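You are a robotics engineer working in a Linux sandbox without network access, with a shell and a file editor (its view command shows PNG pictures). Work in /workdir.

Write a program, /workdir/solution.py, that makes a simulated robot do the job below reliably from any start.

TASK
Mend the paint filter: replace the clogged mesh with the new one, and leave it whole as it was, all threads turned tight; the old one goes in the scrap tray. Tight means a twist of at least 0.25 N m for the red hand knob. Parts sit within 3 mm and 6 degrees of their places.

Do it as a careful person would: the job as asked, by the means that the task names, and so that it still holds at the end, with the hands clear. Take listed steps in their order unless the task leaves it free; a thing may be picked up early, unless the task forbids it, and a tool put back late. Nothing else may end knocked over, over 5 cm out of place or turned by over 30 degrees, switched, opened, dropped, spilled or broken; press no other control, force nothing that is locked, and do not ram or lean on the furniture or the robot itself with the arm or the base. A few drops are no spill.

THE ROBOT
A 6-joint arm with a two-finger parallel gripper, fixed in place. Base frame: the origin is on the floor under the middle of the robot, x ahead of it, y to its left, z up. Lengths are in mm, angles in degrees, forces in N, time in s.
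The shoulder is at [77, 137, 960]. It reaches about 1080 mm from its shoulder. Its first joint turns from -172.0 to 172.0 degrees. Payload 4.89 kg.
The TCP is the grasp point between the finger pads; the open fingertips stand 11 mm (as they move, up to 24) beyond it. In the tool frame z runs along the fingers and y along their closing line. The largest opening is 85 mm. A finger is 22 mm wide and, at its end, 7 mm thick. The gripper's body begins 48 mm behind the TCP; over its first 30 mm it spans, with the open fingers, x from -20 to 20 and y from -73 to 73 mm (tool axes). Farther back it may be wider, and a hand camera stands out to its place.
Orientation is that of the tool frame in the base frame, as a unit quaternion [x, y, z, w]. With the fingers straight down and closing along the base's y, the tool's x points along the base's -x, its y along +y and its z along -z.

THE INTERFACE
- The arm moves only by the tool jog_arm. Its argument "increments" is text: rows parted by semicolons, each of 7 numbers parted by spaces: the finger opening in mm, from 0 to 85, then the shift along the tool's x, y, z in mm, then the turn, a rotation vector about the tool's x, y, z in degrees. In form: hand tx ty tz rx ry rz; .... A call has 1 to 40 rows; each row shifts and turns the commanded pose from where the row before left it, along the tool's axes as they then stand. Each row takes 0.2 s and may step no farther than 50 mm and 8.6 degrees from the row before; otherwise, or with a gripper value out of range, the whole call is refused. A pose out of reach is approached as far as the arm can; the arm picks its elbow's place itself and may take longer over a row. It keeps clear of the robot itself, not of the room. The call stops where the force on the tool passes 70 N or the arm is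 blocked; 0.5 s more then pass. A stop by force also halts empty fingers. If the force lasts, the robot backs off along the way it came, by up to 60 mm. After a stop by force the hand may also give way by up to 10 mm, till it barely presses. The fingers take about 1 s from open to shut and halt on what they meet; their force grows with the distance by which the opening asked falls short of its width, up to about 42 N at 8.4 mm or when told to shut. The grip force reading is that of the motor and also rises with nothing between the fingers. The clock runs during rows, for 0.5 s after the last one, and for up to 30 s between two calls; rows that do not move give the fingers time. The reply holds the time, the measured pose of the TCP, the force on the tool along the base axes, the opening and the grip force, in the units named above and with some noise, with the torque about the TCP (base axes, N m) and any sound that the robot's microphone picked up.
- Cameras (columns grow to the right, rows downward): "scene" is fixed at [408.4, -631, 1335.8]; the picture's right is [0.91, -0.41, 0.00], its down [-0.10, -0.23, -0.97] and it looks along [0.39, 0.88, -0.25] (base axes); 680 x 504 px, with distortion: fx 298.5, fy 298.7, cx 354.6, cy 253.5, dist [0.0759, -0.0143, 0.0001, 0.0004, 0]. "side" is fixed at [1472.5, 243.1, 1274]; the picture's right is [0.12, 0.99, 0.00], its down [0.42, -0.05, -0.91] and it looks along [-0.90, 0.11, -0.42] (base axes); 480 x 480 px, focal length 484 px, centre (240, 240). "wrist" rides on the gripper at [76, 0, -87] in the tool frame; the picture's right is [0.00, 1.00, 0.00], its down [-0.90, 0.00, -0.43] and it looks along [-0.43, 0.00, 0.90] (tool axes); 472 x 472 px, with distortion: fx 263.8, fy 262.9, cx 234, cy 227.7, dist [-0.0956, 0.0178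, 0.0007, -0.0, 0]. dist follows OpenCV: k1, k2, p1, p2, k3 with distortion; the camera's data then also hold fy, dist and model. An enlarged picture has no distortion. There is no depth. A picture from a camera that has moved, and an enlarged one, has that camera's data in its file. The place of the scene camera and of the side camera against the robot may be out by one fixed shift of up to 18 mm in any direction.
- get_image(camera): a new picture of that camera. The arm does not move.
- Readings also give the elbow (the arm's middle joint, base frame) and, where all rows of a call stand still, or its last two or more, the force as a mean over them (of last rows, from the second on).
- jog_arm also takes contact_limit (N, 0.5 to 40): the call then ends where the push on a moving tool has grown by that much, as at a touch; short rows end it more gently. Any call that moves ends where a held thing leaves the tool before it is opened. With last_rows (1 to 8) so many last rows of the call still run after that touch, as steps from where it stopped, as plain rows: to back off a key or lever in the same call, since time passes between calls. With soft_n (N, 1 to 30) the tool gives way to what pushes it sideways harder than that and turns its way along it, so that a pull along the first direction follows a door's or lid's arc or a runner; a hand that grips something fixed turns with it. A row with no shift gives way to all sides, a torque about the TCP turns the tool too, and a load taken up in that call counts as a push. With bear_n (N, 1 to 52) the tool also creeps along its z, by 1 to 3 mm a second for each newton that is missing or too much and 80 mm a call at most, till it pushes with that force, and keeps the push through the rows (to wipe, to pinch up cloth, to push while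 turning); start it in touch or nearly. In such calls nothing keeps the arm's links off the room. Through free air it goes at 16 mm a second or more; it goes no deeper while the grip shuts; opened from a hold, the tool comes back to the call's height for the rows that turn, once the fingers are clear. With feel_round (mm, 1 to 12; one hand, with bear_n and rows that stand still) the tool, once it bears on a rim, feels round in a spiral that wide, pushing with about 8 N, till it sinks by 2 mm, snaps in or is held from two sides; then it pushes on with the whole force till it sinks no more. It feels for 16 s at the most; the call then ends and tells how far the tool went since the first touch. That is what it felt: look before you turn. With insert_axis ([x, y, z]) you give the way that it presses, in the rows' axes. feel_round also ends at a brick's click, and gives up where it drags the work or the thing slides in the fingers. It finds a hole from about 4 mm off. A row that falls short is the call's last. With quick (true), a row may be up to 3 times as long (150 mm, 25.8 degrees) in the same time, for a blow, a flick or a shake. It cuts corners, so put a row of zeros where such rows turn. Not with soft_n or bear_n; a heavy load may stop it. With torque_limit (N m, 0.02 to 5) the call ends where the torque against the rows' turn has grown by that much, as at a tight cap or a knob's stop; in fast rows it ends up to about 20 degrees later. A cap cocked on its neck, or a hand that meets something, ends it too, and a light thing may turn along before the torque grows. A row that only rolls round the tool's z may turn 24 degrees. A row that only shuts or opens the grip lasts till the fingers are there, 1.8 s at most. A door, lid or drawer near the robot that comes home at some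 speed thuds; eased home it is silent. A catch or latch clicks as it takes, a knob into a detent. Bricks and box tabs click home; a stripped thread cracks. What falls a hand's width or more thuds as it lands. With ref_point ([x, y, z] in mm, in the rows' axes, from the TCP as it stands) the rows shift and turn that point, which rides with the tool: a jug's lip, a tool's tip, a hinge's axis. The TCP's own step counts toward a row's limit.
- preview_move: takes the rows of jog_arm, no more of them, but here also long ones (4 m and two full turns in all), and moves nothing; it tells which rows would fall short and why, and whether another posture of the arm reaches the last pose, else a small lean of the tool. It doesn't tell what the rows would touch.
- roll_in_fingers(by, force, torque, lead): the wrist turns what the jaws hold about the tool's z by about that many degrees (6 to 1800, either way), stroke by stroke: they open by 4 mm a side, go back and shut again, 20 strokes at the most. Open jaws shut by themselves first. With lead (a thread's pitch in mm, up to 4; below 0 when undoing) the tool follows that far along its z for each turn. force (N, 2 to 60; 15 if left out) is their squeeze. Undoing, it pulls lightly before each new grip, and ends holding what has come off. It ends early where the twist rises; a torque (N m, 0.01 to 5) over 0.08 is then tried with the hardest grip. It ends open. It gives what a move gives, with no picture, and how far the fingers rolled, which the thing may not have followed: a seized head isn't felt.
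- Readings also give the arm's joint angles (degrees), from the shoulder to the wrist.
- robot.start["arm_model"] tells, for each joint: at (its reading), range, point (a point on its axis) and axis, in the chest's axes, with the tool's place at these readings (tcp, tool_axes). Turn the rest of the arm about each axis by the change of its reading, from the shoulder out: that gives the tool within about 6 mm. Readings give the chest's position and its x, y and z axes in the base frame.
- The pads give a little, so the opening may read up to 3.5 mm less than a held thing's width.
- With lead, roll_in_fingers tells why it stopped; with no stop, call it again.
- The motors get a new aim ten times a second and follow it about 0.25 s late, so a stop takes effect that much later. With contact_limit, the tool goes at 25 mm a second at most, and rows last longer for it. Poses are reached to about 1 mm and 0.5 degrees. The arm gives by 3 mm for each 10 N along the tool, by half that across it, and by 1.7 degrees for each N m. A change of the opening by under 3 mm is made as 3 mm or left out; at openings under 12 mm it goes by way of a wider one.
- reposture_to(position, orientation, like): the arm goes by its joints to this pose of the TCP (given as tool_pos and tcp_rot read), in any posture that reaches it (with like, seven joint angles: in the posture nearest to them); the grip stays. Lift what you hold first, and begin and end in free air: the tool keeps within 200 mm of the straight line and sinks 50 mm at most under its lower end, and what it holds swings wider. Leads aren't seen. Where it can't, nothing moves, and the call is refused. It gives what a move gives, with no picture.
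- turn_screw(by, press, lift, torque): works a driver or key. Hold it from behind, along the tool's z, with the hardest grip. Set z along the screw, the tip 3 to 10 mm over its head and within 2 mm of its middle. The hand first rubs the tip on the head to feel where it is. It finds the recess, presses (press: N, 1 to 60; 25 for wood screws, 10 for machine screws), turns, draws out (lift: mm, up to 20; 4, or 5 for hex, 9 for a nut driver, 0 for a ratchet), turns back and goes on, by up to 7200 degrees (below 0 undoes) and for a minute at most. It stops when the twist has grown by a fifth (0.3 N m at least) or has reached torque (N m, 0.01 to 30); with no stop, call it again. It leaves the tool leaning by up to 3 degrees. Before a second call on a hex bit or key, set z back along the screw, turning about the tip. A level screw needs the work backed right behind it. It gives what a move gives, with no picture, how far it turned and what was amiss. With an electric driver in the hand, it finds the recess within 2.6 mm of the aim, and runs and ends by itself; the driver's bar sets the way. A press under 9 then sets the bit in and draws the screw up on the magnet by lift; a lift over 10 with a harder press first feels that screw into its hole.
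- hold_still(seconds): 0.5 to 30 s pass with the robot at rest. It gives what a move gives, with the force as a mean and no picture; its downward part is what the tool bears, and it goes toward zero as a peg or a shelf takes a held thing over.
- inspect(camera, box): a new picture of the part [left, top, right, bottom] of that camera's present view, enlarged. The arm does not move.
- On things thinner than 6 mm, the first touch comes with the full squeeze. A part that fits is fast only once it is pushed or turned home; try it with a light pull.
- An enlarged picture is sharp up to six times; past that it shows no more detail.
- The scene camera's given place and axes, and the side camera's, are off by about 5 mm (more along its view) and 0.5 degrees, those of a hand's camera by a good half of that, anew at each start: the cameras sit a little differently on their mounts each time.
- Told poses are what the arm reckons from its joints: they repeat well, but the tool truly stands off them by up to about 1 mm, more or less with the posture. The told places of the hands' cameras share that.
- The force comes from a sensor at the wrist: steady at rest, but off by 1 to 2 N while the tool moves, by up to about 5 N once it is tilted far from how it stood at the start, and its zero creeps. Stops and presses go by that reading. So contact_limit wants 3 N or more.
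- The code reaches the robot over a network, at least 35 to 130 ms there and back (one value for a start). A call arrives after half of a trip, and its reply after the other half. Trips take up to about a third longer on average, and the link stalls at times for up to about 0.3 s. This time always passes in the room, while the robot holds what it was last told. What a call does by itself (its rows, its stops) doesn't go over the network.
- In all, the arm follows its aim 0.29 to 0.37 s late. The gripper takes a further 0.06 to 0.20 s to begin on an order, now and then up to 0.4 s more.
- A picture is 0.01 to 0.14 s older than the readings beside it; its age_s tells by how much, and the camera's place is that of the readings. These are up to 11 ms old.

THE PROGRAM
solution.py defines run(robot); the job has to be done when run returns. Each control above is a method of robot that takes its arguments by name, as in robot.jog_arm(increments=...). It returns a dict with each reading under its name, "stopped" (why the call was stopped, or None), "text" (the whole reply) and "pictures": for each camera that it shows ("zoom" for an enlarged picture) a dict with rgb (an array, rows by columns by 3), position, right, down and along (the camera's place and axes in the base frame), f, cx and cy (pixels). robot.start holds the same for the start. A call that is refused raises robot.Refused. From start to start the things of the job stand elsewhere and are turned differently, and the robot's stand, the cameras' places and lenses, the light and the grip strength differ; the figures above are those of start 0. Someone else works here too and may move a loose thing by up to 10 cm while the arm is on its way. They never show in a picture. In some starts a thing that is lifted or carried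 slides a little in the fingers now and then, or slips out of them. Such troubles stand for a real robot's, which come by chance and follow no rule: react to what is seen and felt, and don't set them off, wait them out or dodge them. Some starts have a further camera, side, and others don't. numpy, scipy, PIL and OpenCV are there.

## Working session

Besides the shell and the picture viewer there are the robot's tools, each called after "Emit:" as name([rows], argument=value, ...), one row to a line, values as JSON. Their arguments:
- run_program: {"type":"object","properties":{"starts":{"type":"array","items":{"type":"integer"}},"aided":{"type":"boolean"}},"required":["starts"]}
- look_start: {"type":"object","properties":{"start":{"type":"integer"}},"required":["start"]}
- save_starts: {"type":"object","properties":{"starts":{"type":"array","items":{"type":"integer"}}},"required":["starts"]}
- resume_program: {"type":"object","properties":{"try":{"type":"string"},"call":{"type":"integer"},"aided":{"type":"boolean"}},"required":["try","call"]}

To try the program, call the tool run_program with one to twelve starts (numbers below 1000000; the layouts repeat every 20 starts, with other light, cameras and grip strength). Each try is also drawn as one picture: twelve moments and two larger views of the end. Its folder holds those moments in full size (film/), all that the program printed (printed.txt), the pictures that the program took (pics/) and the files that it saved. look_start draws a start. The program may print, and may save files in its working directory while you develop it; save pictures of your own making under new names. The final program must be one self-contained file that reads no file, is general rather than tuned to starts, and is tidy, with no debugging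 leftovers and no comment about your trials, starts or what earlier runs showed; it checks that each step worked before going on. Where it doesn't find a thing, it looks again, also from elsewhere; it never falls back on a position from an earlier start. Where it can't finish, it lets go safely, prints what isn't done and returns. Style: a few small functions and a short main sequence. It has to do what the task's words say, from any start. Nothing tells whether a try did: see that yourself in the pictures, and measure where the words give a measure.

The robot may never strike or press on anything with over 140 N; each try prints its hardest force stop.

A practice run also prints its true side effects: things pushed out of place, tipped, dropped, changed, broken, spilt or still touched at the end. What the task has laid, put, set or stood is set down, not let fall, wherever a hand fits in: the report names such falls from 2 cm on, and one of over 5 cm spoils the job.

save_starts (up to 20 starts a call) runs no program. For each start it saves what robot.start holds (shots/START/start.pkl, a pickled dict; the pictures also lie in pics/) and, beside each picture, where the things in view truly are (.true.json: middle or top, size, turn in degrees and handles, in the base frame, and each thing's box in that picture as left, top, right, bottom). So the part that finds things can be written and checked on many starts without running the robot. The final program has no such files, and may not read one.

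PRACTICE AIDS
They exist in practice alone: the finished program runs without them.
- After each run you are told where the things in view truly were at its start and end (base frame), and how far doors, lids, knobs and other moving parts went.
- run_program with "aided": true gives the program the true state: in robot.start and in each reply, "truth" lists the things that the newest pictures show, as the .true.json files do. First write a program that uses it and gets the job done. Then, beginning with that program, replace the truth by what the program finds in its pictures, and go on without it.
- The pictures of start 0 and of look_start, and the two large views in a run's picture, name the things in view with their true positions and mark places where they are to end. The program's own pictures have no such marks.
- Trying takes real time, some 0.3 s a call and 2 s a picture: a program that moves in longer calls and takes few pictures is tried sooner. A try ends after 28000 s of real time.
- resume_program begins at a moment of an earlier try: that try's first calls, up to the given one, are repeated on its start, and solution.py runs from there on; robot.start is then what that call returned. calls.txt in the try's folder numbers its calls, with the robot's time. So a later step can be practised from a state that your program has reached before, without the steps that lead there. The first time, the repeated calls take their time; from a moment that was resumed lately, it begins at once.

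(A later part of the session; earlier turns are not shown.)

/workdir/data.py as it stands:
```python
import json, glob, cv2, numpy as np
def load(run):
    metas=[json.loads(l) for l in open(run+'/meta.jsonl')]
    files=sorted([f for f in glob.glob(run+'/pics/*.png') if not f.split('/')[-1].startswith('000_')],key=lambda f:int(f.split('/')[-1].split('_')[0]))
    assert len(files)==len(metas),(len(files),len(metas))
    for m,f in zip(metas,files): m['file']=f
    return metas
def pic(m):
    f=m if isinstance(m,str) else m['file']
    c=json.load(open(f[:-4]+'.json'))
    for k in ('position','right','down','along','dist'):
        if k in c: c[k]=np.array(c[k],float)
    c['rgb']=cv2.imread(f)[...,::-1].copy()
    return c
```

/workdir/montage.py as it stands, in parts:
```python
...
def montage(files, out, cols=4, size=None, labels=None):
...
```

View /workdir/tmp/m.png

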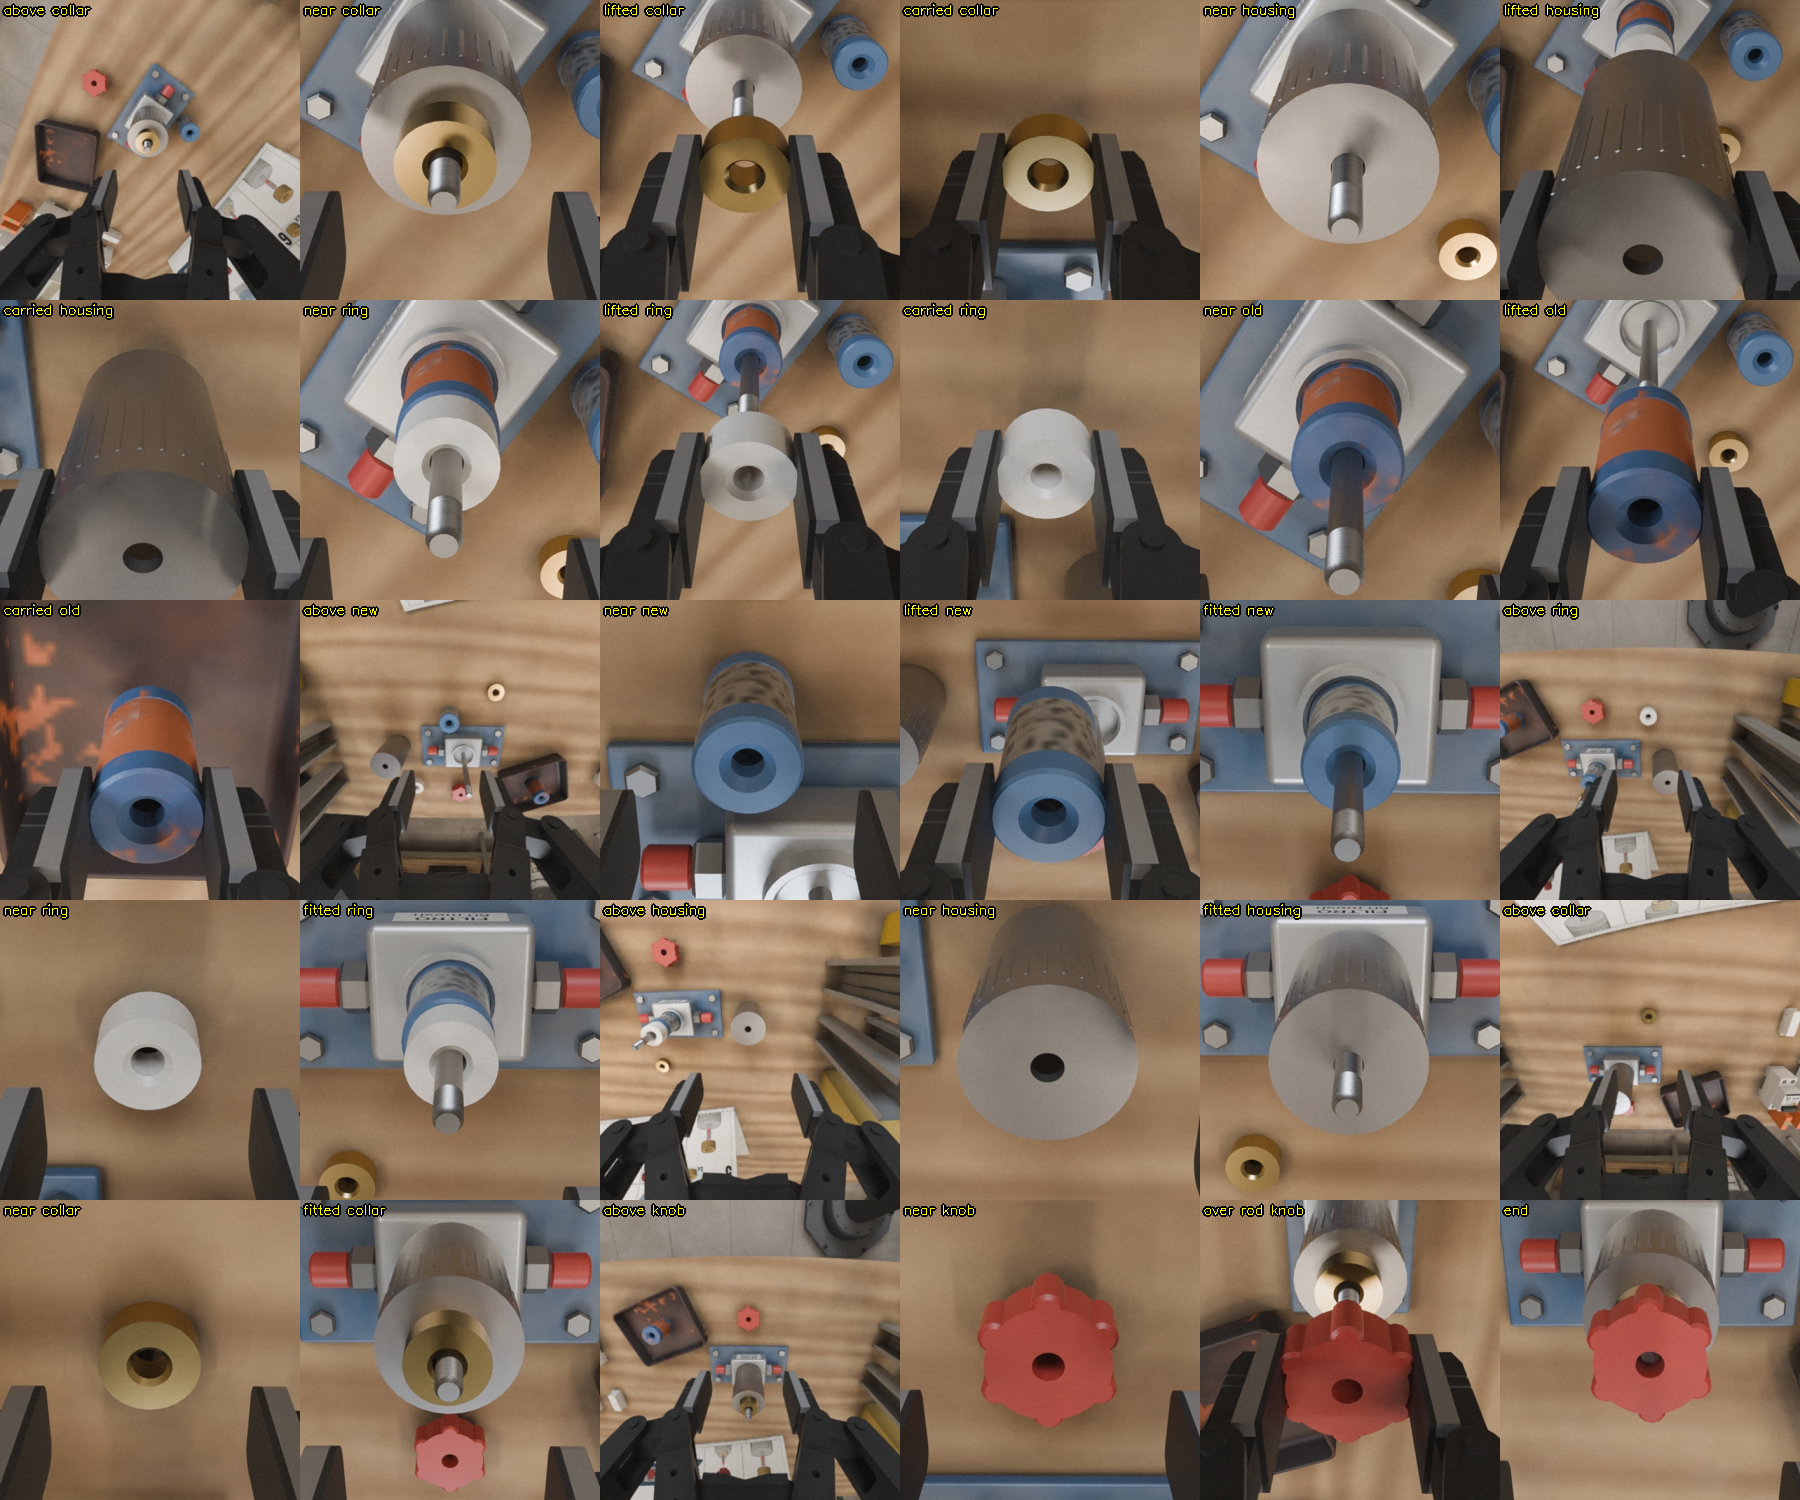

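```bash
mkdir -p /workdir/src && cd /workdir && cat > src/v1.py <<'EOF'
from collections import namedtuple
import cv2
import numpy as np
from scipy.optimize import least_squares
from scipy.spatial.transform import Rotation

UP = np.array([0., 0., 1.])
inv, norm = np.linalg.inv, np.linalg.norm

Part = namedtuple('Part', 'name radius height face sides')
KNOB = Part('knob', 20.5, 24, [(4.3, 0)], [])
COLLAR = Part('collar', 13.5, 12, [(13.5, 0), (6, 0)], [12])
HOUSING = Part('housing', 24, 74, [(24, 0), (4.5, 0)], [74])
RING = Part('ring', 14, 16, [(14, 0), (6.5, 0), (4.5, 2)], [16])
MESH = Part('mesh', 15, 50, [(15, 1), (7.5, 0), (4.5, 3)], [9, 41, 49])

def frame(position=(0, 0, 0), turn=(0, 0, 0)):
    pose = np.eye(4)
    pose[:3, :3] = Rotation.from_rotvec(turn, degrees=True).as_matrix()
    pose[:3, 3] = position
    return pose

def apply(pose, points):
    return points @ pose[:3, :3].T + pose[:3, 3]

def nudged(pose, change):
    moved = frame(pose[:3, 3] + change[:3], change[3:6])
    moved[:3, :3] = moved[:3, :3] @ pose[:3, :3]
    return moved

def unit(angle):
    angle = np.radians(angle)
    return np.stack([np.cos(angle), np.sin(angle), 0 * angle], -1)

class View:
    def __init__(self, picture, mount=np.zeros(6)):
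        self.rgb = np.asarray(picture['rgb'], np.float32)
        self.soft = cv2.GaussianBlur(self.rgb, (0, 0), 1.0)
        self.told = frame(picture['position'])
        self.told[:3, :3] = np.transpose([picture[k] for k in ('right', 'down', 'along')])
        self.focal = np.array([picture['f'], picture.get('fy', picture['f'])])
        self.centre = np.array([picture['cx'], picture['cy']])
        self.dist = picture.get('dist', np.zeros(5))
        self.correct(mount)

    def correct(self, mount):
        self.pose = self.told @ frame(mount[:3], mount[3:])
        self.eye = self.pose[:3, 3]

    def project(self, points):
        local = (points - self.eye) @ self.pose[:3, :3]
        xy = np.clip(local[..., :2] / np.maximum(local[..., 2:], 1), -2, 2)
        r2 = (xy ** 2).sum(-1, keepdims=True)
        return xy * (1 + self.dist[0] * r2 + self.dist[1] * r2 ** 2) * self.focal + self.centre

def sample(image, pixels):
    grid = np.float32(pixels).reshape(-1, pixels.shape[-2], 2)
    values = cv2.remap(image, grid, None, cv2.INTER_LINEAR)
    return values.reshape(pixels.shape[:-1] + image.shape[2:])

def circle(radius, depth, count=48):
    angles = np.arange(count) * 360 / count
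    return radius * unit(angles) - depth * UP, unit(angles + 90)
EOF
python3 - <<'EOF'
import sys; sys.path.insert(0,'src')
from v1 import *
import data
m=data.load('runs/011_start8')
for i in (5,9,15,16,18,44,45,46): print(m[i]['tag'],m[i]['pos'],m[i]['rot'],[ (k,v['centre'],v['yaw'],v['tilt']) for k,v in m[i]['T'].items() if k in m[i]['tag'] or i==5 and k=='knob'])
for s in (0,2,4,7,8,15):
    m=data.load('runs/011_start%d'%s); c=data.pic(m[0]); print(s,c['rgb'].shape,c['f'],c['cx'],c['cy'],c.get('dist'),c.get('model'), data.pic(m[5])['rgb'].shape)
import pickle
for s in range(20):
    st=pickle.load(open('shots/%d/start.pkl'%s,'rb')); c=st['pictures']['wrist']
    R=Rotation.from_quat(st['tcp_rot']); print(s,c['rgb'].shape,c['f'],c['cx'],c['cy'],c.get('dist'),c.get('model'),np.round(R.inv().apply(np.array(c['position'])-st['tool_pos']),1),np.round(R.inv().apply(c['along']),3), st['tool_pos'], st['chest position'], st['arm_model']['joints'][0] if s<2 else '')
EOF
```

```text
calib [510.1, 475.1, 1001.1] [-0.301, 0.954, 0.001, 0.001] [('knob', [510.0, 475.0, 865.0], 0.0, 0)]
gripped knob [510.3, 475.2, 897.0] [1.0, 0.0, 0.0, 0.002] [('knob', [510.0, 475.0, 876.0], -120.0, 0)]
gripped collar [510.3, 475.5, 867.7] [-0.298, 0.955, -0.003, -0.001] [('collar', [510.0, 475.0, 847.0], 0.0, 0)]
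lifted collar [510.1, 475.8, 911.0] [-0.298, 0.955, 0.001, -0.002] [('collar', [509.0, 476.0, 891.0], 0.0, 1)]
carried collar [560.3, 575.6, 781.9] [0.707, 0.707, 0.002, -0.001] [('collar', [560.0, 576.0, 761.0], -125.0, 1)]
near ring [419.7, 385.2, 796.2] [-0.707, 0.707, 0.001, -0.001] [('ring', [420.0, 386.0, 743.0], 55.0, 0)]
gripped ring [419.7, 385.5, 761.4] [-0.707, 0.707, 0.002, -0.001] [('ring', [420.0, 386.0, 743.0], 55.0, 0)]
lifted ring [419.7, 385.6, 911.9] [-0.707, 0.707, -0.003, -0.001] [('ring', [420.0, 385.0, 894.0], 55.0, 1)]
0 (472, 472, 3) 263.8 234.0 227.7 [-0.0956  0.0178  0.0007 -0.      0.    ] radial (472, 472, 3)
2 (472, 472, 3) 263.8 234.0 227.7 [-0.0956  0.0178  0.0007 -0.      0.    ] radial (472, 472, 3)
4 (472, 472, 3) 263.8 234.0 227.7 [-0.0956  0.0178  0.0007 -0.      0.    ] radial (472, 472, 3)
7 (472, 472, 3) 263.8 234.0 227.7 [-0.0956  0.0178  0.0007 -0.      0.    ] radial (472, 472, 3)
8 (472, 472, 3) 263.8 234.0 227.7 [-0.0956  0.0178  0.0007 -0.      0.    ] radial (472, 472, 3)
15 (472, 472, 3) 263.8 234.0 227.7 [-0.0956  0.0178  0.0007 -0.      0.    ] radial (472, 472, 3)Traceback (most recent call last):
  File "<stdin>", line 11, in <module>
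KeyError: 'joints'
```

```bash
cd /workdir && python3 - <<'EOF'
import pickle, numpy as np
from scipy.spatial.transform import Rotation
for s in range(20):
    st=pickle.load(open('shots/%d/start.pkl'%s,'rb')); c=st['pictures']['wrist']
    R=Rotation.from_quat(st['tcp_rot']); print(s,c['rgb'].shape,c['f'],c['cx'],c['cy'],c.get('dist'),c.get('model'),np.round(R.inv().apply(np.array(c['position'])-st['tool_pos']),1),np.round(R.inv().apply(c['along']),3), st['tool_pos'], st['chest position'], st['joint angles'])
print(st['arm_model']); print(st.keys()); print({k:type(v) for k,v in c.items()})
EOF
```

```text
0 (472, 472, 3) 263.8 234.0 227.7 [-0.0956  0.0178  0.0007 -0.      0.    ] radial [ 78.    0.1 -86.1] [-0.43   0.001  0.903] [555.3, 73.3, 1070.0] [-0.1, -0.1, 960.2] [-7.1, -0.4, 0.0, 101.1, 100.7, 90.1, -7.1]
1 (472, 472, 3) 263.8 234.0 227.7 [-0.0956  0.0178  0.0007 -0.      0.    ] radial [ 77.7   0.1 -86.3] [-0.431  0.     0.902] [559.0, -42.5, 1146.1] [0.0, -0.1, 959.8] [-20.4, -1.3, 0.0, 90.9, 89.7, 90.0, -20.4]
2 (472, 472, 3) 263.8 234.0 227.7 [-0.0956  0.0178  0.0007 -0.      0.    ] radial [ 77.7   0.8 -86.3] [-0.43  -0.     0.903] [324.6, 450.8, 1137.8] [0.1, 0.1, 960.0] [44.8, 1.8, 0.0, 88.9, 90.7, 90.0, 44.7]
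3 (472, 472, 3) 263.8 234.0 227.7 [-0.0956  0.0178  0.0007 -0.      0.    ] radial [ 76.6   1.1 -86.3] [-0.431 -0.     0.902] [559.5, 34.3, 1082.9] [-0.1, 0.1, 959.9] [-11.6, -0.7, 0.0, 99.5, 98.8, 90.0, -11.5]
4 (472, 472, 3) 263.8 234.0 227.7 [-0.0956  0.0178  0.0007 -0.      0.    ] radial [ 77.2  -0.9 -86.3] [-0.43   0.     0.903] [519.7, 209.1, 1137.3] [0.0, -0.2, 960.1] [9.1, -0.6, 0.0, 91.5, 90.8, 90.0, 9.1]
5 (472, 472, 3) 263.8 234.0 227.7 [-0.0956  0.0178  0.0007 -0.      0.    ] radial [ 77.9  -0.4 -86.3] [-0.43  -0.     0.903] [516.0, 173.4, 1121.4] [0.0, 0.1, 959.9] [4.9, -3.0, 0.0, 96.1, 93.1, 90.0, 4.9]
6 (472, 472, 3) 263.8 234.0 227.7 [-0.0956  0.0178  0.0007 -0.      0.    ] radial [ 74.7  -0.4 -86.2] [-0.429  0.     0.903] [566.6, 311.2, 1090.6] [-0.1, -0.1, 960.0] [18.5, 12.1, 0.0, 84.2, 96.4, 90.0, 18.5]
7 (472, 472, 3) 263.8 234.0 227.7 [-0.0956  0.0178  0.0007 -0.      0.    ] radial [ 75.2   0.2 -86.2] [-0.431 -0.002  0.903] [557.9, 70.9, 1141.8] [-0.0, -0.1, 960.0] [-7.4, -1.0, 0.0, 91.1, 90.1, 89.9, -7.4]
8 (472, 472, 3) 263.8 234.0 227.7 [-0.0956  0.0178  0.0007 -0.      0.    ] radial [ 74.9   1.1 -86.5] [-0.431 -0.     0.903] [556.0, 67.7, 1053.5] [0.1, 0.0, 960.0] [-7.7, 0.1, 0.0, 103.0, 103.2, 90.1, -7.7]
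9 (472, 472, 3) 263.8 234.0 227.7 [-0.0956  0.0178  0.0007 -0.      0.    ] radial [ 76.1   1.  -86.1] [-0.431  0.001  0.902] [355.7, 348.9, 1131.3] [-0.1, 0.0, 960.1] [32.7, -7.4, 0.0, 98.6, 91.1, 90.0, 32.7]
10 (472, 472, 3) 263.8 234.0 227.7 [-0.0956  0.0178  0.0007 -0.      0.    ] radial [ 77.7   0.7 -86.5] [-0.431 -0.001  0.902] [512.0, 179.9, 1075.3] [0.1, -0.1, 959.9] [5.7, -2.5, 0.0, 102.4, 99.9, 90.0, 5.7]
11 (472, 472, 3) 263.8 234.0 227.7 [-0.0956  0.0178  0.0007 -0.      0.    ] radial [ 75.1  -0.9 -86.2] [-0.431  0.     0.903] [552.8, 21.2, 1089.9] [-0.1, 0.1, 960.1] [-13.3, -1.9, 0.0, 99.6, 97.8, 90.0, -13.2]
12 (472, 472, 3) 263.8 234.0 227.7 [-0.0956  0.0178  0.0007 -0.      0.    ] radial [ 75.   -0.1 -86.2] [-0.43  -0.001  0.903] [534.0, 61.8, 1157.9] [0.1, 0.1, 960.0] [-8.8, -4.4, 0.0, 92.0, 87.6, 90.0, -8.8]
13 (472, 472, 3) 263.8 234.0 227.7 [-0.0956  0.0178  0.0007 -0.      0.    ] radial [ 77.2  -1.3 -86.5] [-0.43  -0.     0.903] [218.0, 532.6, 1083.8] [-0.0, -0.1, 959.8] [59.5, 6.9, 0.0, 91.3, 98.2, 90.0, 59.5]
14 (472, 472, 3) 263.8 234.0 227.7 [-0.0956  0.0178  0.0007 -0.      0.    ] radial [ 76.9  -1.5 -86.3] [-0.432  0.     0.902] [184.7, 529.3, 1115.6] [0.2, -0.2, 960.1] [62.5, 4.8, 0.0, 88.9, 93.8, 90.0, 62.5]
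15 (472, 472, 3) 263.8 234.0 227.7 [-0.0956  0.0178  0.0007 -0.      0.    ] radial [ 74.9  -0.4 -86.2] [-0.43  -0.     0.903] [368.1, 235.4, 1080.9] [-0.1, -0.1, 960.0] [17.1, -17.3, 0.0, 113.6, 96.5, 90.0, 17.1]
16 (472, 472, 3) 263.8 234.0 227.7 [-0.0956  0.0178  0.0007 -0.      0.    ] radial [ 77.5  -0.2 -86.5] [-0.431  0.002  0.902] [586.2, 100.0, 1103.5] [-0.0, 0.1, 959.9] [-3.7, 3.8, 0.0, 91.8, 95.6, 90.0, -3.8]
17 (472, 472, 3) 263.8 234.0 227.7 [-0.0956  0.0178  0.0007 -0.      0.    ] radial [ 77.3  -1.  -86.5] [-0.431 -0.001  0.902] [465.0, -64.6, 1063.2] [0.1, -0.1, 959.9] [-28.1, -13.4, 0.0, 113.4, 100.1, 90.0, -28.3]
18 (472, 472, 3) 263.8 234.0 227.7 [-0.0956  0.0178  0.0007 -0.      0.    ] radial [ 75.9   0.9 -86.2] [-0.431  0.002  0.902] [507.9, 389.9, 1077.3] [0.1, -0.1, 960.0] [28.0, 12.2, 0.0, 86.0, 98.3, 90.0, 28.0]
19 (472, 472, 3) 263.8 234.0 227.7 [-0.0956  0.0178  0.0007 -0.      0.    ] radial [ 75.5   0.7 -86.1] [-0.432  0.001  0.902] [435.1, 331.5, 1075.6] [-0.1, -0.1, 960.0] [25.9, -0.5, 0.0, 100.4, 99.8, 90.0, 25.9]
{'at': [25.93, -0.47, 0.0, 100.36, 99.81, 89.96, 25.88], 'range': [[-170.0, 170.0], [-95.0, 112.0], [0.0, 0.0], [2.0, 164.0], [-66.0, 273.0], [-170.0, 170.0], [-175.0, 175.0]], 'point': [[60.0, 0.0, 0.0], [-0.3, 124.1, 0.0], [-0.3, 124.1, 0.0], [53.8, 4.8, 425.0], [401.1, 173.6, 357.6], [345.6, 287.8, 357.6], [435.3, 331.6, 257.5]], 'axis': [[0.0, 0.0, 1.0], [-0.4373, 0.8993, 0.0], [0.0, 0.0, 0.0], [-0.4373, 0.8993, 0.0], [0.4373, -0.8993, 0.0], [-0.8993, -0.4373, 0.0015], [-0.0016, 0.0, -1.0]], 'slides': [False, False, False, False, False, False, False], 'tcp': [435.1, 331.6, 115.4], 'tool_axes': [[-1.0, -0.0009, 0.0016], [-0.0009, 1.0, 0.0], [-0.0016, 0.0, -1.0]]}
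dict_keys(['stopped', 'text', 'time_s', 'tool_pos', 'tcp_rot', 'ft_force', 'wrist_torque', 'gripper_width', 'gripper_force', 'joint angles', 'elbow', 'chest position', 'chest axes', 'pictures', 'arm_model'])
{'position': <class 'numpy.ndarray'>, 'right': <class 'numpy.ndarray'>, 'down': <class 'numpy.ndarray'>, 'along': <class 'numpy.ndarray'>, 'f': <class 'float'>, 'cx': <class 'float'>, 'cy': <class 'float'>, 'fy': <class 'float'>, 'dist': <class 'numpy.ndarray'>, 'model': <class 'str'>, 'age_s': <class 'float'>, 'rgb': <class 'numpy.ndarray'>}
```

```bash
cd /workdir && cat >> src/v1.py <<'EOF'

def knob_rim(count=96):
    angles = (np.arange(count) + .5) * 360 / count
    off = np.radians((angles + 30) % 60 - 30)
    c, r = KN['c'], KN['r']
    root = r ** 2 - (c * np.sin(off)) ** 2
    lobe = c * np.cos(off) + np.sqrt(np.maximum(root, 0))
    on_lobe = (root > 0) & (lobe > KN['b'])
    points = np.where(on_lobe, lobe, KN['b'])[:, None] * unit(angles)
    out = points - on_lobe[:, None] * c * unit(angles - np.degrees(off))
    return points - (KN['d'] * on_lobe)[:, None] * UP, np.cross(UP, out / norm(out, axis=1, keepdims=True))
KN = dict(c=16.5, r=4, b=17, d=1)

def outline(part, eye=None):
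    edges = [circle(r, d, 64 if r > 10 else 32) for r, d in part.face]
    if part.name == 'knob':
        edges.append(knob_rim())
    if eye is not None:
        for depth in part.sides:
            p, t = circle(part.radius, depth, 64)
            facing = ((eye - p) * np.cross(t, UP)).sum(1) > .08 * norm(eye)
            edges.append((p[facing], t[facing]))
    return [np.concatenate(e) for e in zip(*edges)]

def seek_edges(view, points, tangents, reach):
    """nearest strong edges across model points; reach in mm"""
    at = view.project(points)
    along = view.project(points + .1 * tangents) - at
    along /= norm(along, axis=1, keepdims=True)
    across = along[:, ::-1] * [1, -1]
    scale = view.focal[0] / np.mean((points - view.eye) @ view.pose[:3, 2])
    n = int(max(3, reach * scale))
    steps = np.arange(-n - 2, n + 3)
    line = at[:, None] + steps[:, None] * across[:, None]
    profile = np.mean([sample(view.soft, line + k * along[:, None]) for k in (-2, 0, 2)], 0)
    slope = norm(profile[:, 2:] - profile[:, :-2], axis=2)
    a, b, c = slope[:, :-2], slope[:, 1:-1], slope[:, 2:]
    merit = np.where((b >= a) & (b > c), np.sqrt(b), 0) * np.exp(-(steps[2:-2] / n) ** 2)
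    k = merit.argmax(1); i = np.arange(len(k))
    a, b, c = a[i, k], b[i, k], c[i, k]
    shift = steps[2:-2][k] + .5 * (a - c) / np.minimum(a - 2 * b + c, -1e-6)
    inside = ((at > 3) & (at < np.array(view.rgb.shape[1::-1]) - 4)).all(1)
    found = inside & (merit[i, k] > 0) & (b > 3)
    return at + shift[:, None] * across, across / scale, found

def refine(part, views, pose, slack, mount=None, mount_slack=None):
    start, change = pose, np.zeros(6 if mount is None else 12)
    slack = np.array(slack if mount is None else list(slack) + list(mount_slack), float)
    for reach in (2.5, 1.5, .8, .6):
        matches = []
        for view in views:
            p, t = outline(part, apply(inv(pose), view.eye))
            matches.append((view, p, *seek_edges(view, apply(pose, p), t @ pose[:3, :3].T, reach)))
        def gaps(change):
            moved = nudged(start, change)
            for view in views if mount is not None else ():
                view.correct(mount + change[6:])
            return np.concatenate([np.where(ok, ((v.project(apply(moved, p)) - seen) * across).sum(1), 9) for v, p, seen, across, ok in matches])
        def cost(change):
            g = gaps(change) / (.25 * reach)
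            return np.r_[np.sign(g) * np.sqrt(np.log1p(g ** 2)) * .5, change / slack]
        change = least_squares(cost, change, x_scale=slack, diff_step=None, max_nfev=15).x
        pose = nudged(start, change)
    g = gaps(change)
    return pose, np.mean(np.abs(g) < .25), change[6:], g

def grain(view):
    gx, gy = (cv2.Sobel(view.soft, cv2.CV_32F, *d, scale=.125) for d in ((1, 0), (0, 1)))
    xx, yy, xy = (gx * gx).sum(2), (gy * gy).sum(2), (gx * gy).sum(2)
    return np.dstack([xx - yy, 2 * xy, xx + yy])

def match(view, part, pose, shifts, blur=.6):
    scale = view.focal[0] / ((pose[:3, 3] - view.eye) @ view.pose[:3, 2])
    field = cv2.GaussianBlur(grain(view), (0, 0), max(.5, blur * scale))
    field = field[..., :2] / (field[..., 2:] + 4.)
    p, t = outline(part); p = apply(pose, p[::2]); t = t[::2] @ pose[:3, :3].T
    scores = []
    for chunk in np.array_split(shifts, len(shifts) // 4000 + 1):
        at = view.project(p + chunk[:, None])
        d = view.project(p + .1 * t + chunk[:, None]) - at
        d /= norm(d, axis=2, keepdims=True) + 1e-9
        f = sample(field, at)
        scores.append((f[..., 0] * (d[..., 1] ** 2 - d[..., 0] ** 2) - f[..., 1] * 2 * d[..., 0] * d[..., 1]).mean(1))
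    return np.concatenate(scores)

def grid(*axes):
    return np.stack(np.meshgrid(*axes, indexing='ij'), -1).reshape(-1, len(axes)).astype(float)

def draw(view, part, pose, g=None):
    im = view.rgb[..., ::-1].astype(np.uint8).copy()
    p, t = outline(part, apply(inv(pose), view.eye))
    for k, q in enumerate(view.project(apply(pose, p))):
        cv2.circle(im, tuple(int(x) for x in q * 8), 8, (0, 255, 0) if g is None or len(g) != len(p) or abs(g[k]) < .25 else (255, 0, 255), -1, cv2.LINE_AA, 3)
    return im
EOF
cat > tmp/t1.py <<'EOF'
import sys,time; sys.path.insert(0,'src'); sys.path.insert(0,'.')
from v1 import *
import data, montage
np.set_printoptions(precision=2,suppress=True,linewidth=170)
ims=[]
for s in (0,2,4,7,8,15):
    m=data.load('runs/011_start%d'%s)
    T=m[5]['T']['knob']; top=np.array(T['centre'])+[0,0,12]
    views=[View(data.pic(x)) for x in m if x['tag']=='calib']
    pose=frame(top,[0,0,T['yaw']])
    singles=[]
    for v in views:
        t0=time.time()
        sh=grid(np.arange(-8,8.1,1),np.arange(-8,8.1,1),np.arange(-6,7,3))
        sc=match(v,KNOB,pose,sh); p0=nudged(pose,np.r_[sh[sc.argmax()],0,0,0])
        p,q,_,g=refine(KNOB,[v],p0,[5,5,5,.1,.1,10])
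        print(s,sh[sc.argmax()],'%.2f'%sc.max(),p[:3,3]-top,np.degrees(np.arctan2(p[1,0],p[0,0]))-T['yaw'],'%.2f'%q,'%.2fs'%(time.time()-t0))
        singles.append(p)
    ims.append(draw(v,KNOB,p,g))
montage.montage(ims,'tmp/m.png',3)
EOF
python3 tmp/t1.py
```

```text
0 [ 2.  5. -3.] 0.72 [ 1.    4.67 -0.65] 0.19078185450364374 0.88 0.08s
0 [ 2.  5. -3.] 0.76 [ 0.98  4.67 -0.55] 0.3309139436137607 0.91 0.08s
0 [-8.  0. -3.] 0.74 [-6.86 -0.22 -0.29] 0.8605789557859231 0.94 0.08s
0 [ 1. -4.  0.] 0.80 [ 1.09 -4.5  -0.43] 0.3347404953481758 0.91 0.08s
2 [ 0.  0. -3.] 0.70 [ 0.74  0.5  -5.93] -0.3219307377036709 0.91 0.08s
2 [ 1.  1. -6.] 0.75 [ 0.93  0.81 -6.26] -0.47222009581096347 0.94 0.08s
2 [-2.  3. -6.] 0.77 [-2.2   2.94 -6.09] -0.05673660984550067 0.91 0.09s
2 [-3. -1. -6.] 0.81 [-2.61 -1.3  -6.32] -0.0489979476681073 0.92 0.08s
4 [-1.  2.  0.] 0.71 [-1.31  1.7   0.96] 0.18340335395688676 0.90 0.07s
4 [-1.  2.  0.] 0.75 [-1.66  1.83  0.9 ] 0.2348775464854084 0.93 0.07s
4 [-4. -3.  0.] 0.76 [-3.77 -3.15  1.15] 0.38790202261626516 0.93 0.08s
4 [ 2. -3.  0.] 0.79 [ 2.   -2.59  0.82] 0.1349178906667435 0.91 0.07s
7 [ 0. -3.  0.] 0.73 [ 0.02 -2.44 -0.89] -0.3390311788188976 0.91 0.08s
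7 [-1. -3.  0.] 0.76 [-0.12 -2.92 -0.83] -0.2628814345323686 0.93 0.08s
7 [ 2.  2. -3.] 0.76 [ 2.88  1.56 -0.74] -0.2337267857379626 0.90 0.08s
7 [-3.  1. -3.] 0.79 [-2.48  1.79 -0.53] -0.15650364628269317 0.93 0.08s
8 [3. 1. 6.] 0.74 [3.07 1.39 5.47] -0.38119561520514417 0.94 0.07s
8 [3. 1. 6.] 0.78 [3.29 1.06 5.38] -0.22232744373035015 0.91 0.07s
8 [1. 2. 6.] 0.78 [0.65 2.24 5.38] -0.8084936104022669 0.93 0.07s
8 [1. 0. 6.] 0.80 [ 0.82 -0.58  5.52] -0.2308045294454603 0.91 0.07s
15 [-1.  3.  6.] 0.72 [0.12 2.86 4.7 ] -0.25760220863799077 0.92 0.07s
15 [1. 2. 3.] 0.76 [0.44 2.24 4.85] -0.24389736316690858 0.91 0.07s
15 [-1. -2.  3.] 0.77 [-0.82 -2.71  4.57] -0.5551399033033206 0.93 0.07s
15 [ 4. -2.  3.] 0.78 [ 4.2  -1.1   4.69] -0.19774187682870092 0.94 0.07s
```

View /workdir/tmp/m.png

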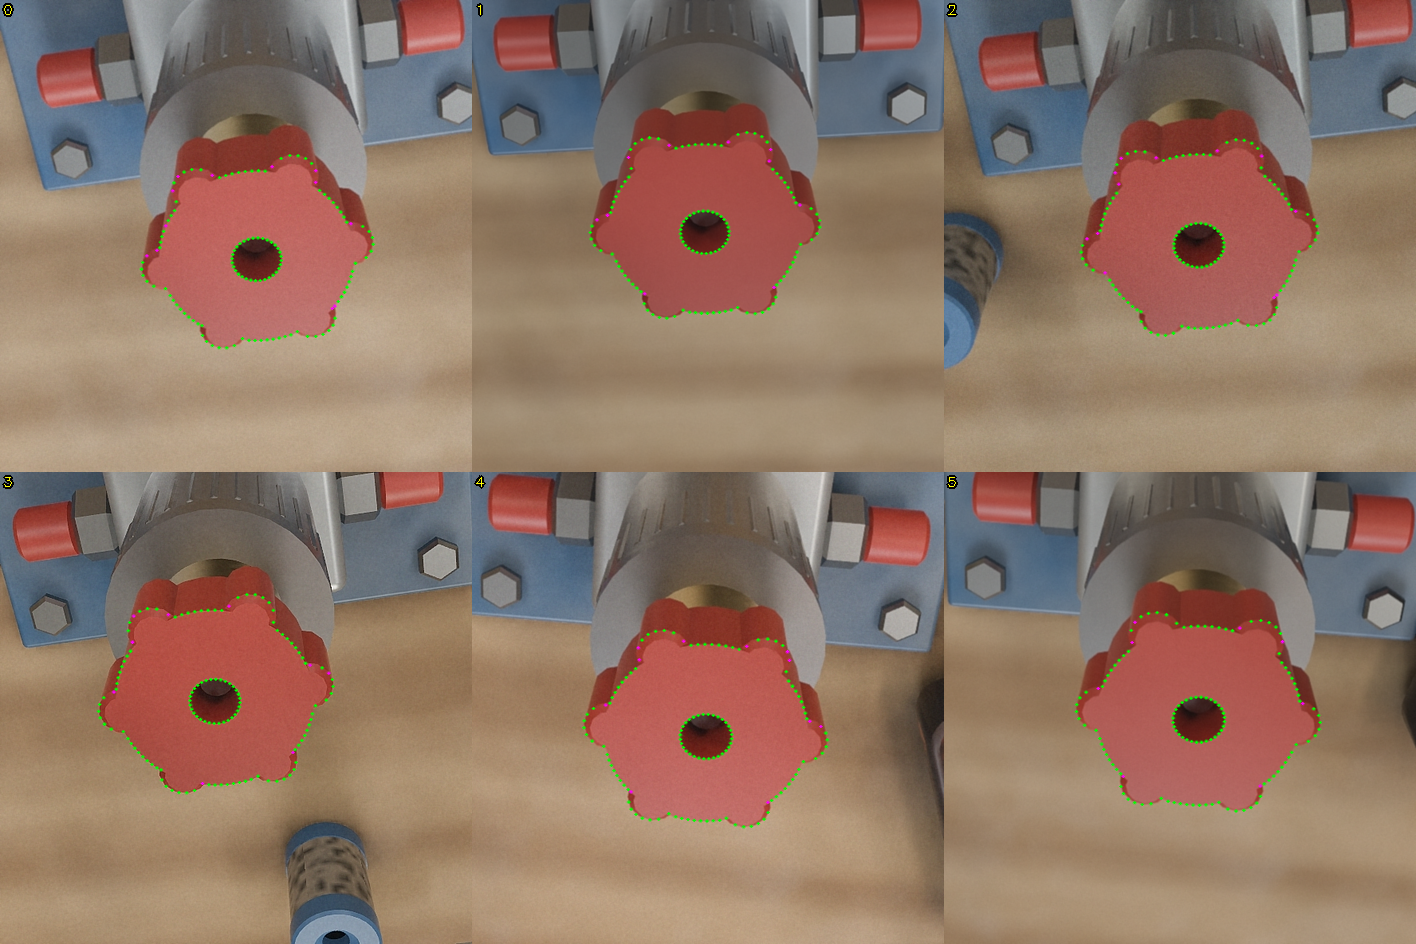

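```bash
cd /workdir && cat > tmp/t2.py <<'EOF'
import sys,time,pickle; sys.path.insert(0,'src'); sys.path.insert(0,'.')
from v1 import *
import data, montage
np.set_printoptions(precision=2,suppress=True,linewidth=170)
PARTS=dict(knob=KNOB,collar=COLLAR,housing=HOUSING,ring=RING,old=MESH,new=MESH)
ims=[];labs=[];cal={}; res={}
for s in (0,2,4,7,8,15):
    m=data.load('runs/011_start%d'%s)
    T=m[5]['T']['knob']; top=np.array(T['centre'])+[0,0,12]
    views=[View(data.pic(x)) for x in m if x['tag']=='calib']
    pose=frame(top,[0,0,T['yaw']]); singles=[]
    for v in views:
        sh=grid(np.arange(-8,8.1,1),np.arange(-8,8.1,1),np.arange(-6,7,3))
        sc=match(v,KNOB,pose,sh); p0=nudged(pose,np.r_[sh[sc.argmax()],0,0,0])
        singles.append(refine(KNOB,[v],p0,[5,5,5,.1,.1,10])[0])
    local=[apply(inv(v.told),p[:3,3]) for v,p in zip(views,singles)]
    def cost(x):
        return np.r_[np.concatenate([(apply(v.told@frame(x[2:5],x[5:8]),l)-[x[0],x[1],877])/.25 for v,l in zip(views,local)]),x[2:5]/4,x[5:8]/.3]
    r=least_squares(cost,np.r_[top[:2],np.zeros(6)]); mount=r.x[2:]; print(s,r.x[:2]-top[:2],mount,np.abs(r.fun[:12]).max()*.25)
    cal[s]=(mount,r.x[:2])
    for x in m:
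        w=x['tag'].split(); n=w[-1]
        if n not in PARTS or 'zoom' not in x['file']: continue
        part=PARTS[n]; T=x['T'][n]
        if T['tilt']>3: continue
        top=np.array(T['centre'])+[0,0,part.height/2]; pose=frame(top,[0,0,T['yaw']])
        v=View(data.pic(x),mount)
        sh=grid(np.arange(-5,5.1,1),np.arange(-5,5.1,1),[-3,0,3])
        sc=match(v,part,pose,sh); p0=nudged(pose,np.r_[sh[sc.argmax()],0,0,0])
        held=w[0] in('lifted','carried','over','gripped')
        p,q,_,g=refine(part,[v],p0,[5,5,5,3,3,10] if held else [5,5,5,.3,.3,10])
        tool=frame(x['pos']); tool[:3,:3]=Rotation.from_quat(x['rot']).as_matrix()
        e=p[:3,3]-top-np.r_[r.x[:2]-m[5]['T']['knob']['centre'][:2],0]
        res.setdefault((n,w[0]),[]).append(np.r_[tool[:3,:3].T@e,sc.max(),q,np.degrees(tool[:3,:3].T@p[:3,2])[:2],apply(inv(tool),p[:3,3])])
        if s==8: ims.append(draw(v,part,p,g)); labs.append(x['tag'])
for k,r in res.items(): r=np.array(r); print('%-22s'%str(k),len(r),'err',r.mean(0)[:3],'sd',r.std(0)[:3],'sc',r[:,3].min().round(2),'q',r[:,4].min().round(2),'tilt',r.mean(0)[5:7],r.std(0)[5:7], 'inhand',np.median(r,0)[7:])
pickle.dump(cal,open('tmp/cal.pkl','wb'))
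montage.montage(ims[:42],'tmp/m.png',7,280,labs)
EOF
python3 tmp/t2.py
```

```text
0 [-1.59 -0.02] [-3.25 -3.3  -2.18  0.05 -0.05  0.  ] 0.2028121685136739
2 [-1.3   0.81] [ 1.05  0.34 -6.38 -0.17  0.03  0.01] 0.2209433447557103
4 [-1.12 -1.33] [-3.36 -1.01  0.47  0.07  0.1   0.07] 0.19390344360272138
7 [0.1  0.19] [ 3.14  1.75 -0.15  0.11 -0.14 -0.09] 0.23441846072319095
8 [1.57 0.93] [ 1.22 -3.49  4.27  0.06 -0.16 -0.08] 0.08891147254917087
15 [ 1.25 -0.48] [-2.08 -1.15  4.87 -0.15 -0.22 -0.09] 0.1557946461354991
('knob', 'gripped')    12 err [-0.01 -0.   -0.17] sd [0.32 0.36 0.25] sc 0.6 q 0.75 tilt [-0.11 -0.06] [0.2  0.23] inhand [ 0.34 -0.19  8.82]
('knob', 'lifted')     12 err [-0.07 -0.11 -0.27] sd [0.26 0.25 0.48] sc 0.58 q 0.74 tilt [-0.06 -0.02] [0.22 0.24] inhand [ 0.3  -0.35  8.89]
('knob', 'carried')    6 err [-0.35 -0.02 -0.03] sd [0.35 0.19 0.19] sc 0.61 q 0.77 tilt [0.13 0.02] [0.09 0.18] inhand [-0.22  1.09  9.38]
('collar', 'near')     12 err [ 0.09 -0.08 -0.72] sd [0.26 0.4  2.06] sc 0.59 q 0.92 tilt [-0.01 -0.01] [0.24 0.25] inhand [-0.02 -0.1  45.37]
('collar', 'gripped')  12 err [-0.14 -0.04  0.14] sd [0.26 0.37 0.16] sc 0.46 q 0.74 tilt [ 0.11 -0.01] [0.22 0.36] inhand [-0.86 -0.05 14.83]
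('collar', 'lifted')   12 err [ 0.01 -0.08  0.08] sd [0.3  0.38 0.32] sc 0.6 q 0.86 tilt [ 0.23 -0.04] [0.2  0.27] inhand [-0.97 -0.09 14.77]
('collar', 'carried')  6 err [-0.07  0.11  0.9 ] sd [2.97 2.53 1.53] sc 0.0 q 0.0 tilt [ 0.23 -0.25] [0.24 0.21] inhand [-0.35 -1.79 14.62]
('housing', 'near')    12 err [-0.57 -0.01  0.98] sd [0.24 0.23 0.14] sc 0.55 q 0.69 tilt [-0.01 -0.03] [0.12 0.15] inhand [-1.01 -0.43 52.99]
('housing', 'gripped') 12 err [-0.48  0.05  0.47] sd [0.43 0.29 0.21] sc 0.38 q 0.55 tilt [-0.17 -0.  ] [0.13 0.11] inhand [-0.88 -0.92 -0.72]
('housing', 'lifted')  12 err [-1.44  0.02  0.07] sd [2.12 0.47 0.91] sc 0.39 q 0.31 tilt [-0.1   0.01] [0.17 0.12] inhand [-0.94 -0.77 -0.79]
('housing', 'carried') 6 err [-0.55 -0.14  0.53] sd [0.38 0.24 0.24] sc 0.35 q 0.6 tilt [-0.22 -0.09] [0.13 0.09] inhand [-1.31 -1.23  0.01]
('ring', 'near')       12 err [ 0.34  0.36 -0.42] sd [0.61 0.9  0.19] sc 0.1 q 0.1 tilt [ 0.11 -0.05] [0.16 0.14] inhand [-0.09 -0.14 55.5 ]
('ring', 'gripped')    12 err [ 0.11  0.11 -0.32] sd [0.42 0.35 0.2 ] sc 0.25 q 0.58 tilt [ 0.02 -0.01] [0.14 0.25] inhand [ 0.33  0.6  10.49]
('ring', 'lifted')     12 err [ 0.11  0.19 -0.37] sd [0.36 0.42 0.32] sc 0.63 q 0.82 tilt [-0.06 -0.01] [0.11 0.22] inhand [ 0.13  0.59 10.35]
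('ring', 'carried')    6 err [ 0.09 -0.02 -0.07] sd [0.51 0.09 0.39] sc 0.64 q 0.81 tilt [-0.06 -0.12] [0.13 0.18] inhand [-0.01  0.95 10.51]
('old', 'near')        6 err [ 0.09  0.02 -0.08] sd [0.12 0.14 0.09] sc 0.59 q 0.76 tilt [-0.02  0.05] [0.18 0.23] inhand [ 0.15  0.09 83.02]
('old', 'gripped')     6 err [-0.39  0.03  0.61] sd [0.2  0.53 0.08] sc 0.54 q 0.76 tilt [0.69 0.17] [0.15 0.09] inhand [-0.05 -0.05 13.09]
('old', 'lifted')      6 err [-0.18  0.14  0.13] sd [0.07 0.41 0.21] sc 0.75 q 0.8 tilt [ 0.16 -0.08] [0.24 0.11] inhand [ 0.19  0.03 12.54]
('old', 'carried')     5 err [ 0.19  0.24 -0.25] sd [0.21 0.48 0.56] sc 0.76 q 0.86 tilt [ 0.08 -0.03] [0.17 0.09] inhand [-0.27 -0.2  12.29]
('new', 'near')        6 err [-0.07 -0.05 -0.19] sd [0.47 0.31 0.16] sc 0.78 q 0.88 tilt [-0.01 -0.06] [0.15 0.13] inhand [ 0.26  1.03 44.97]
('new', 'gripped')     6 err [-0.45  0.    0.14] sd [0.76 0.47 0.67] sc 0.74 q 0.49 tilt [-0.24 -0.12] [0.93 0.24] inhand [-0.2   1.11 12.33]
('new', 'lifted')      6 err [-0.02 -0.01  0.02] sd [0.58 0.19 0.33] sc 0.74 q 0.62 tilt [-0.12 -0.09] [0.86 0.21] inhand [-0.14  1.04 12.39]
('new', 'over')        6 err [-0.1   0.1   0.09] sd [0.34 0.38 0.21] sc 0.72 q 0.83 tilt [ 0.28 -0.08] [0.18 0.24] inhand [-0.06  1.11 12.37]
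('new', 'fitted')      6 err [ 0.31  0.2  -1.12] sd [0.75 0.33 2.13] sc 0.59 q 0.71 tilt [-0.22 -0.11] [0.24 0.17] inhand [  0.83   1.18 112.43]
('ring', 'over')       6 err [ 0.03 -0.03 -0.51] sd [0.3  0.33 0.27] sc 0.64 q 0.79 tilt [-0.02  0.09] [0.16 0.24] inhand [ 0.2   1.01 10.6 ]
('ring', 'fitted')     6 err [-0.36 -0.37  0.04] sd [1.5  1.62 1.32] sc 0.0 q 0.0 tilt [ 0.04 -0.03] [0.05 0.13] inhand [ 0.33  1.72 96.81]
('housing', 'over')    6 err [-0.63 -0.    0.66] sd [0.42 0.31 0.25] sc 0.4 q 0.55 tilt [-0.12  0.08] [0.23 0.07] inhand [-0.86 -1.03 -0.64]
('housing', 'fitted')  6 err [-0.62  0.08  1.5 ] sd [0.41 0.29 0.37] sc 0.54 q 0.79 tilt [-0.11 -0.12] [0.17 0.28] inhand [-1.42 -0.7  90.22]
('collar', 'over')     6 err [-0.05 -0.14  0.03] sd [0.19 0.47 0.25] sc 0.68 q 0.87 tilt [0.4  0.06] [0.19 0.32] inhand [-0.9  -0.21 14.25]
('collar', 'fitted')   6 err [-0.21 -0.25  0.17] sd [0.44 0.29 0.12] sc 0.75 q 0.92 tilt [-0.11  0.05] [0.25 0.18] inhand [ 0.29 -0.64 76.86]
('knob', 'near')       6 err [-1.21 -0.39 -0.48] sd [1.81 1.66 1.14] sc 0.0 q 0.0 tilt [-0.16 -0.06] [0.26 0.21] inhand [ 0.17  2.2  44.35]
('knob', 'over')       5 err [0.12 0.1  0.02] sd [0.2  0.2  0.36] sc 0.65 q 0.84 tilt [-0.11  0.05] [0.43 0.25] inhand [0.45 0.04 8.13]
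```

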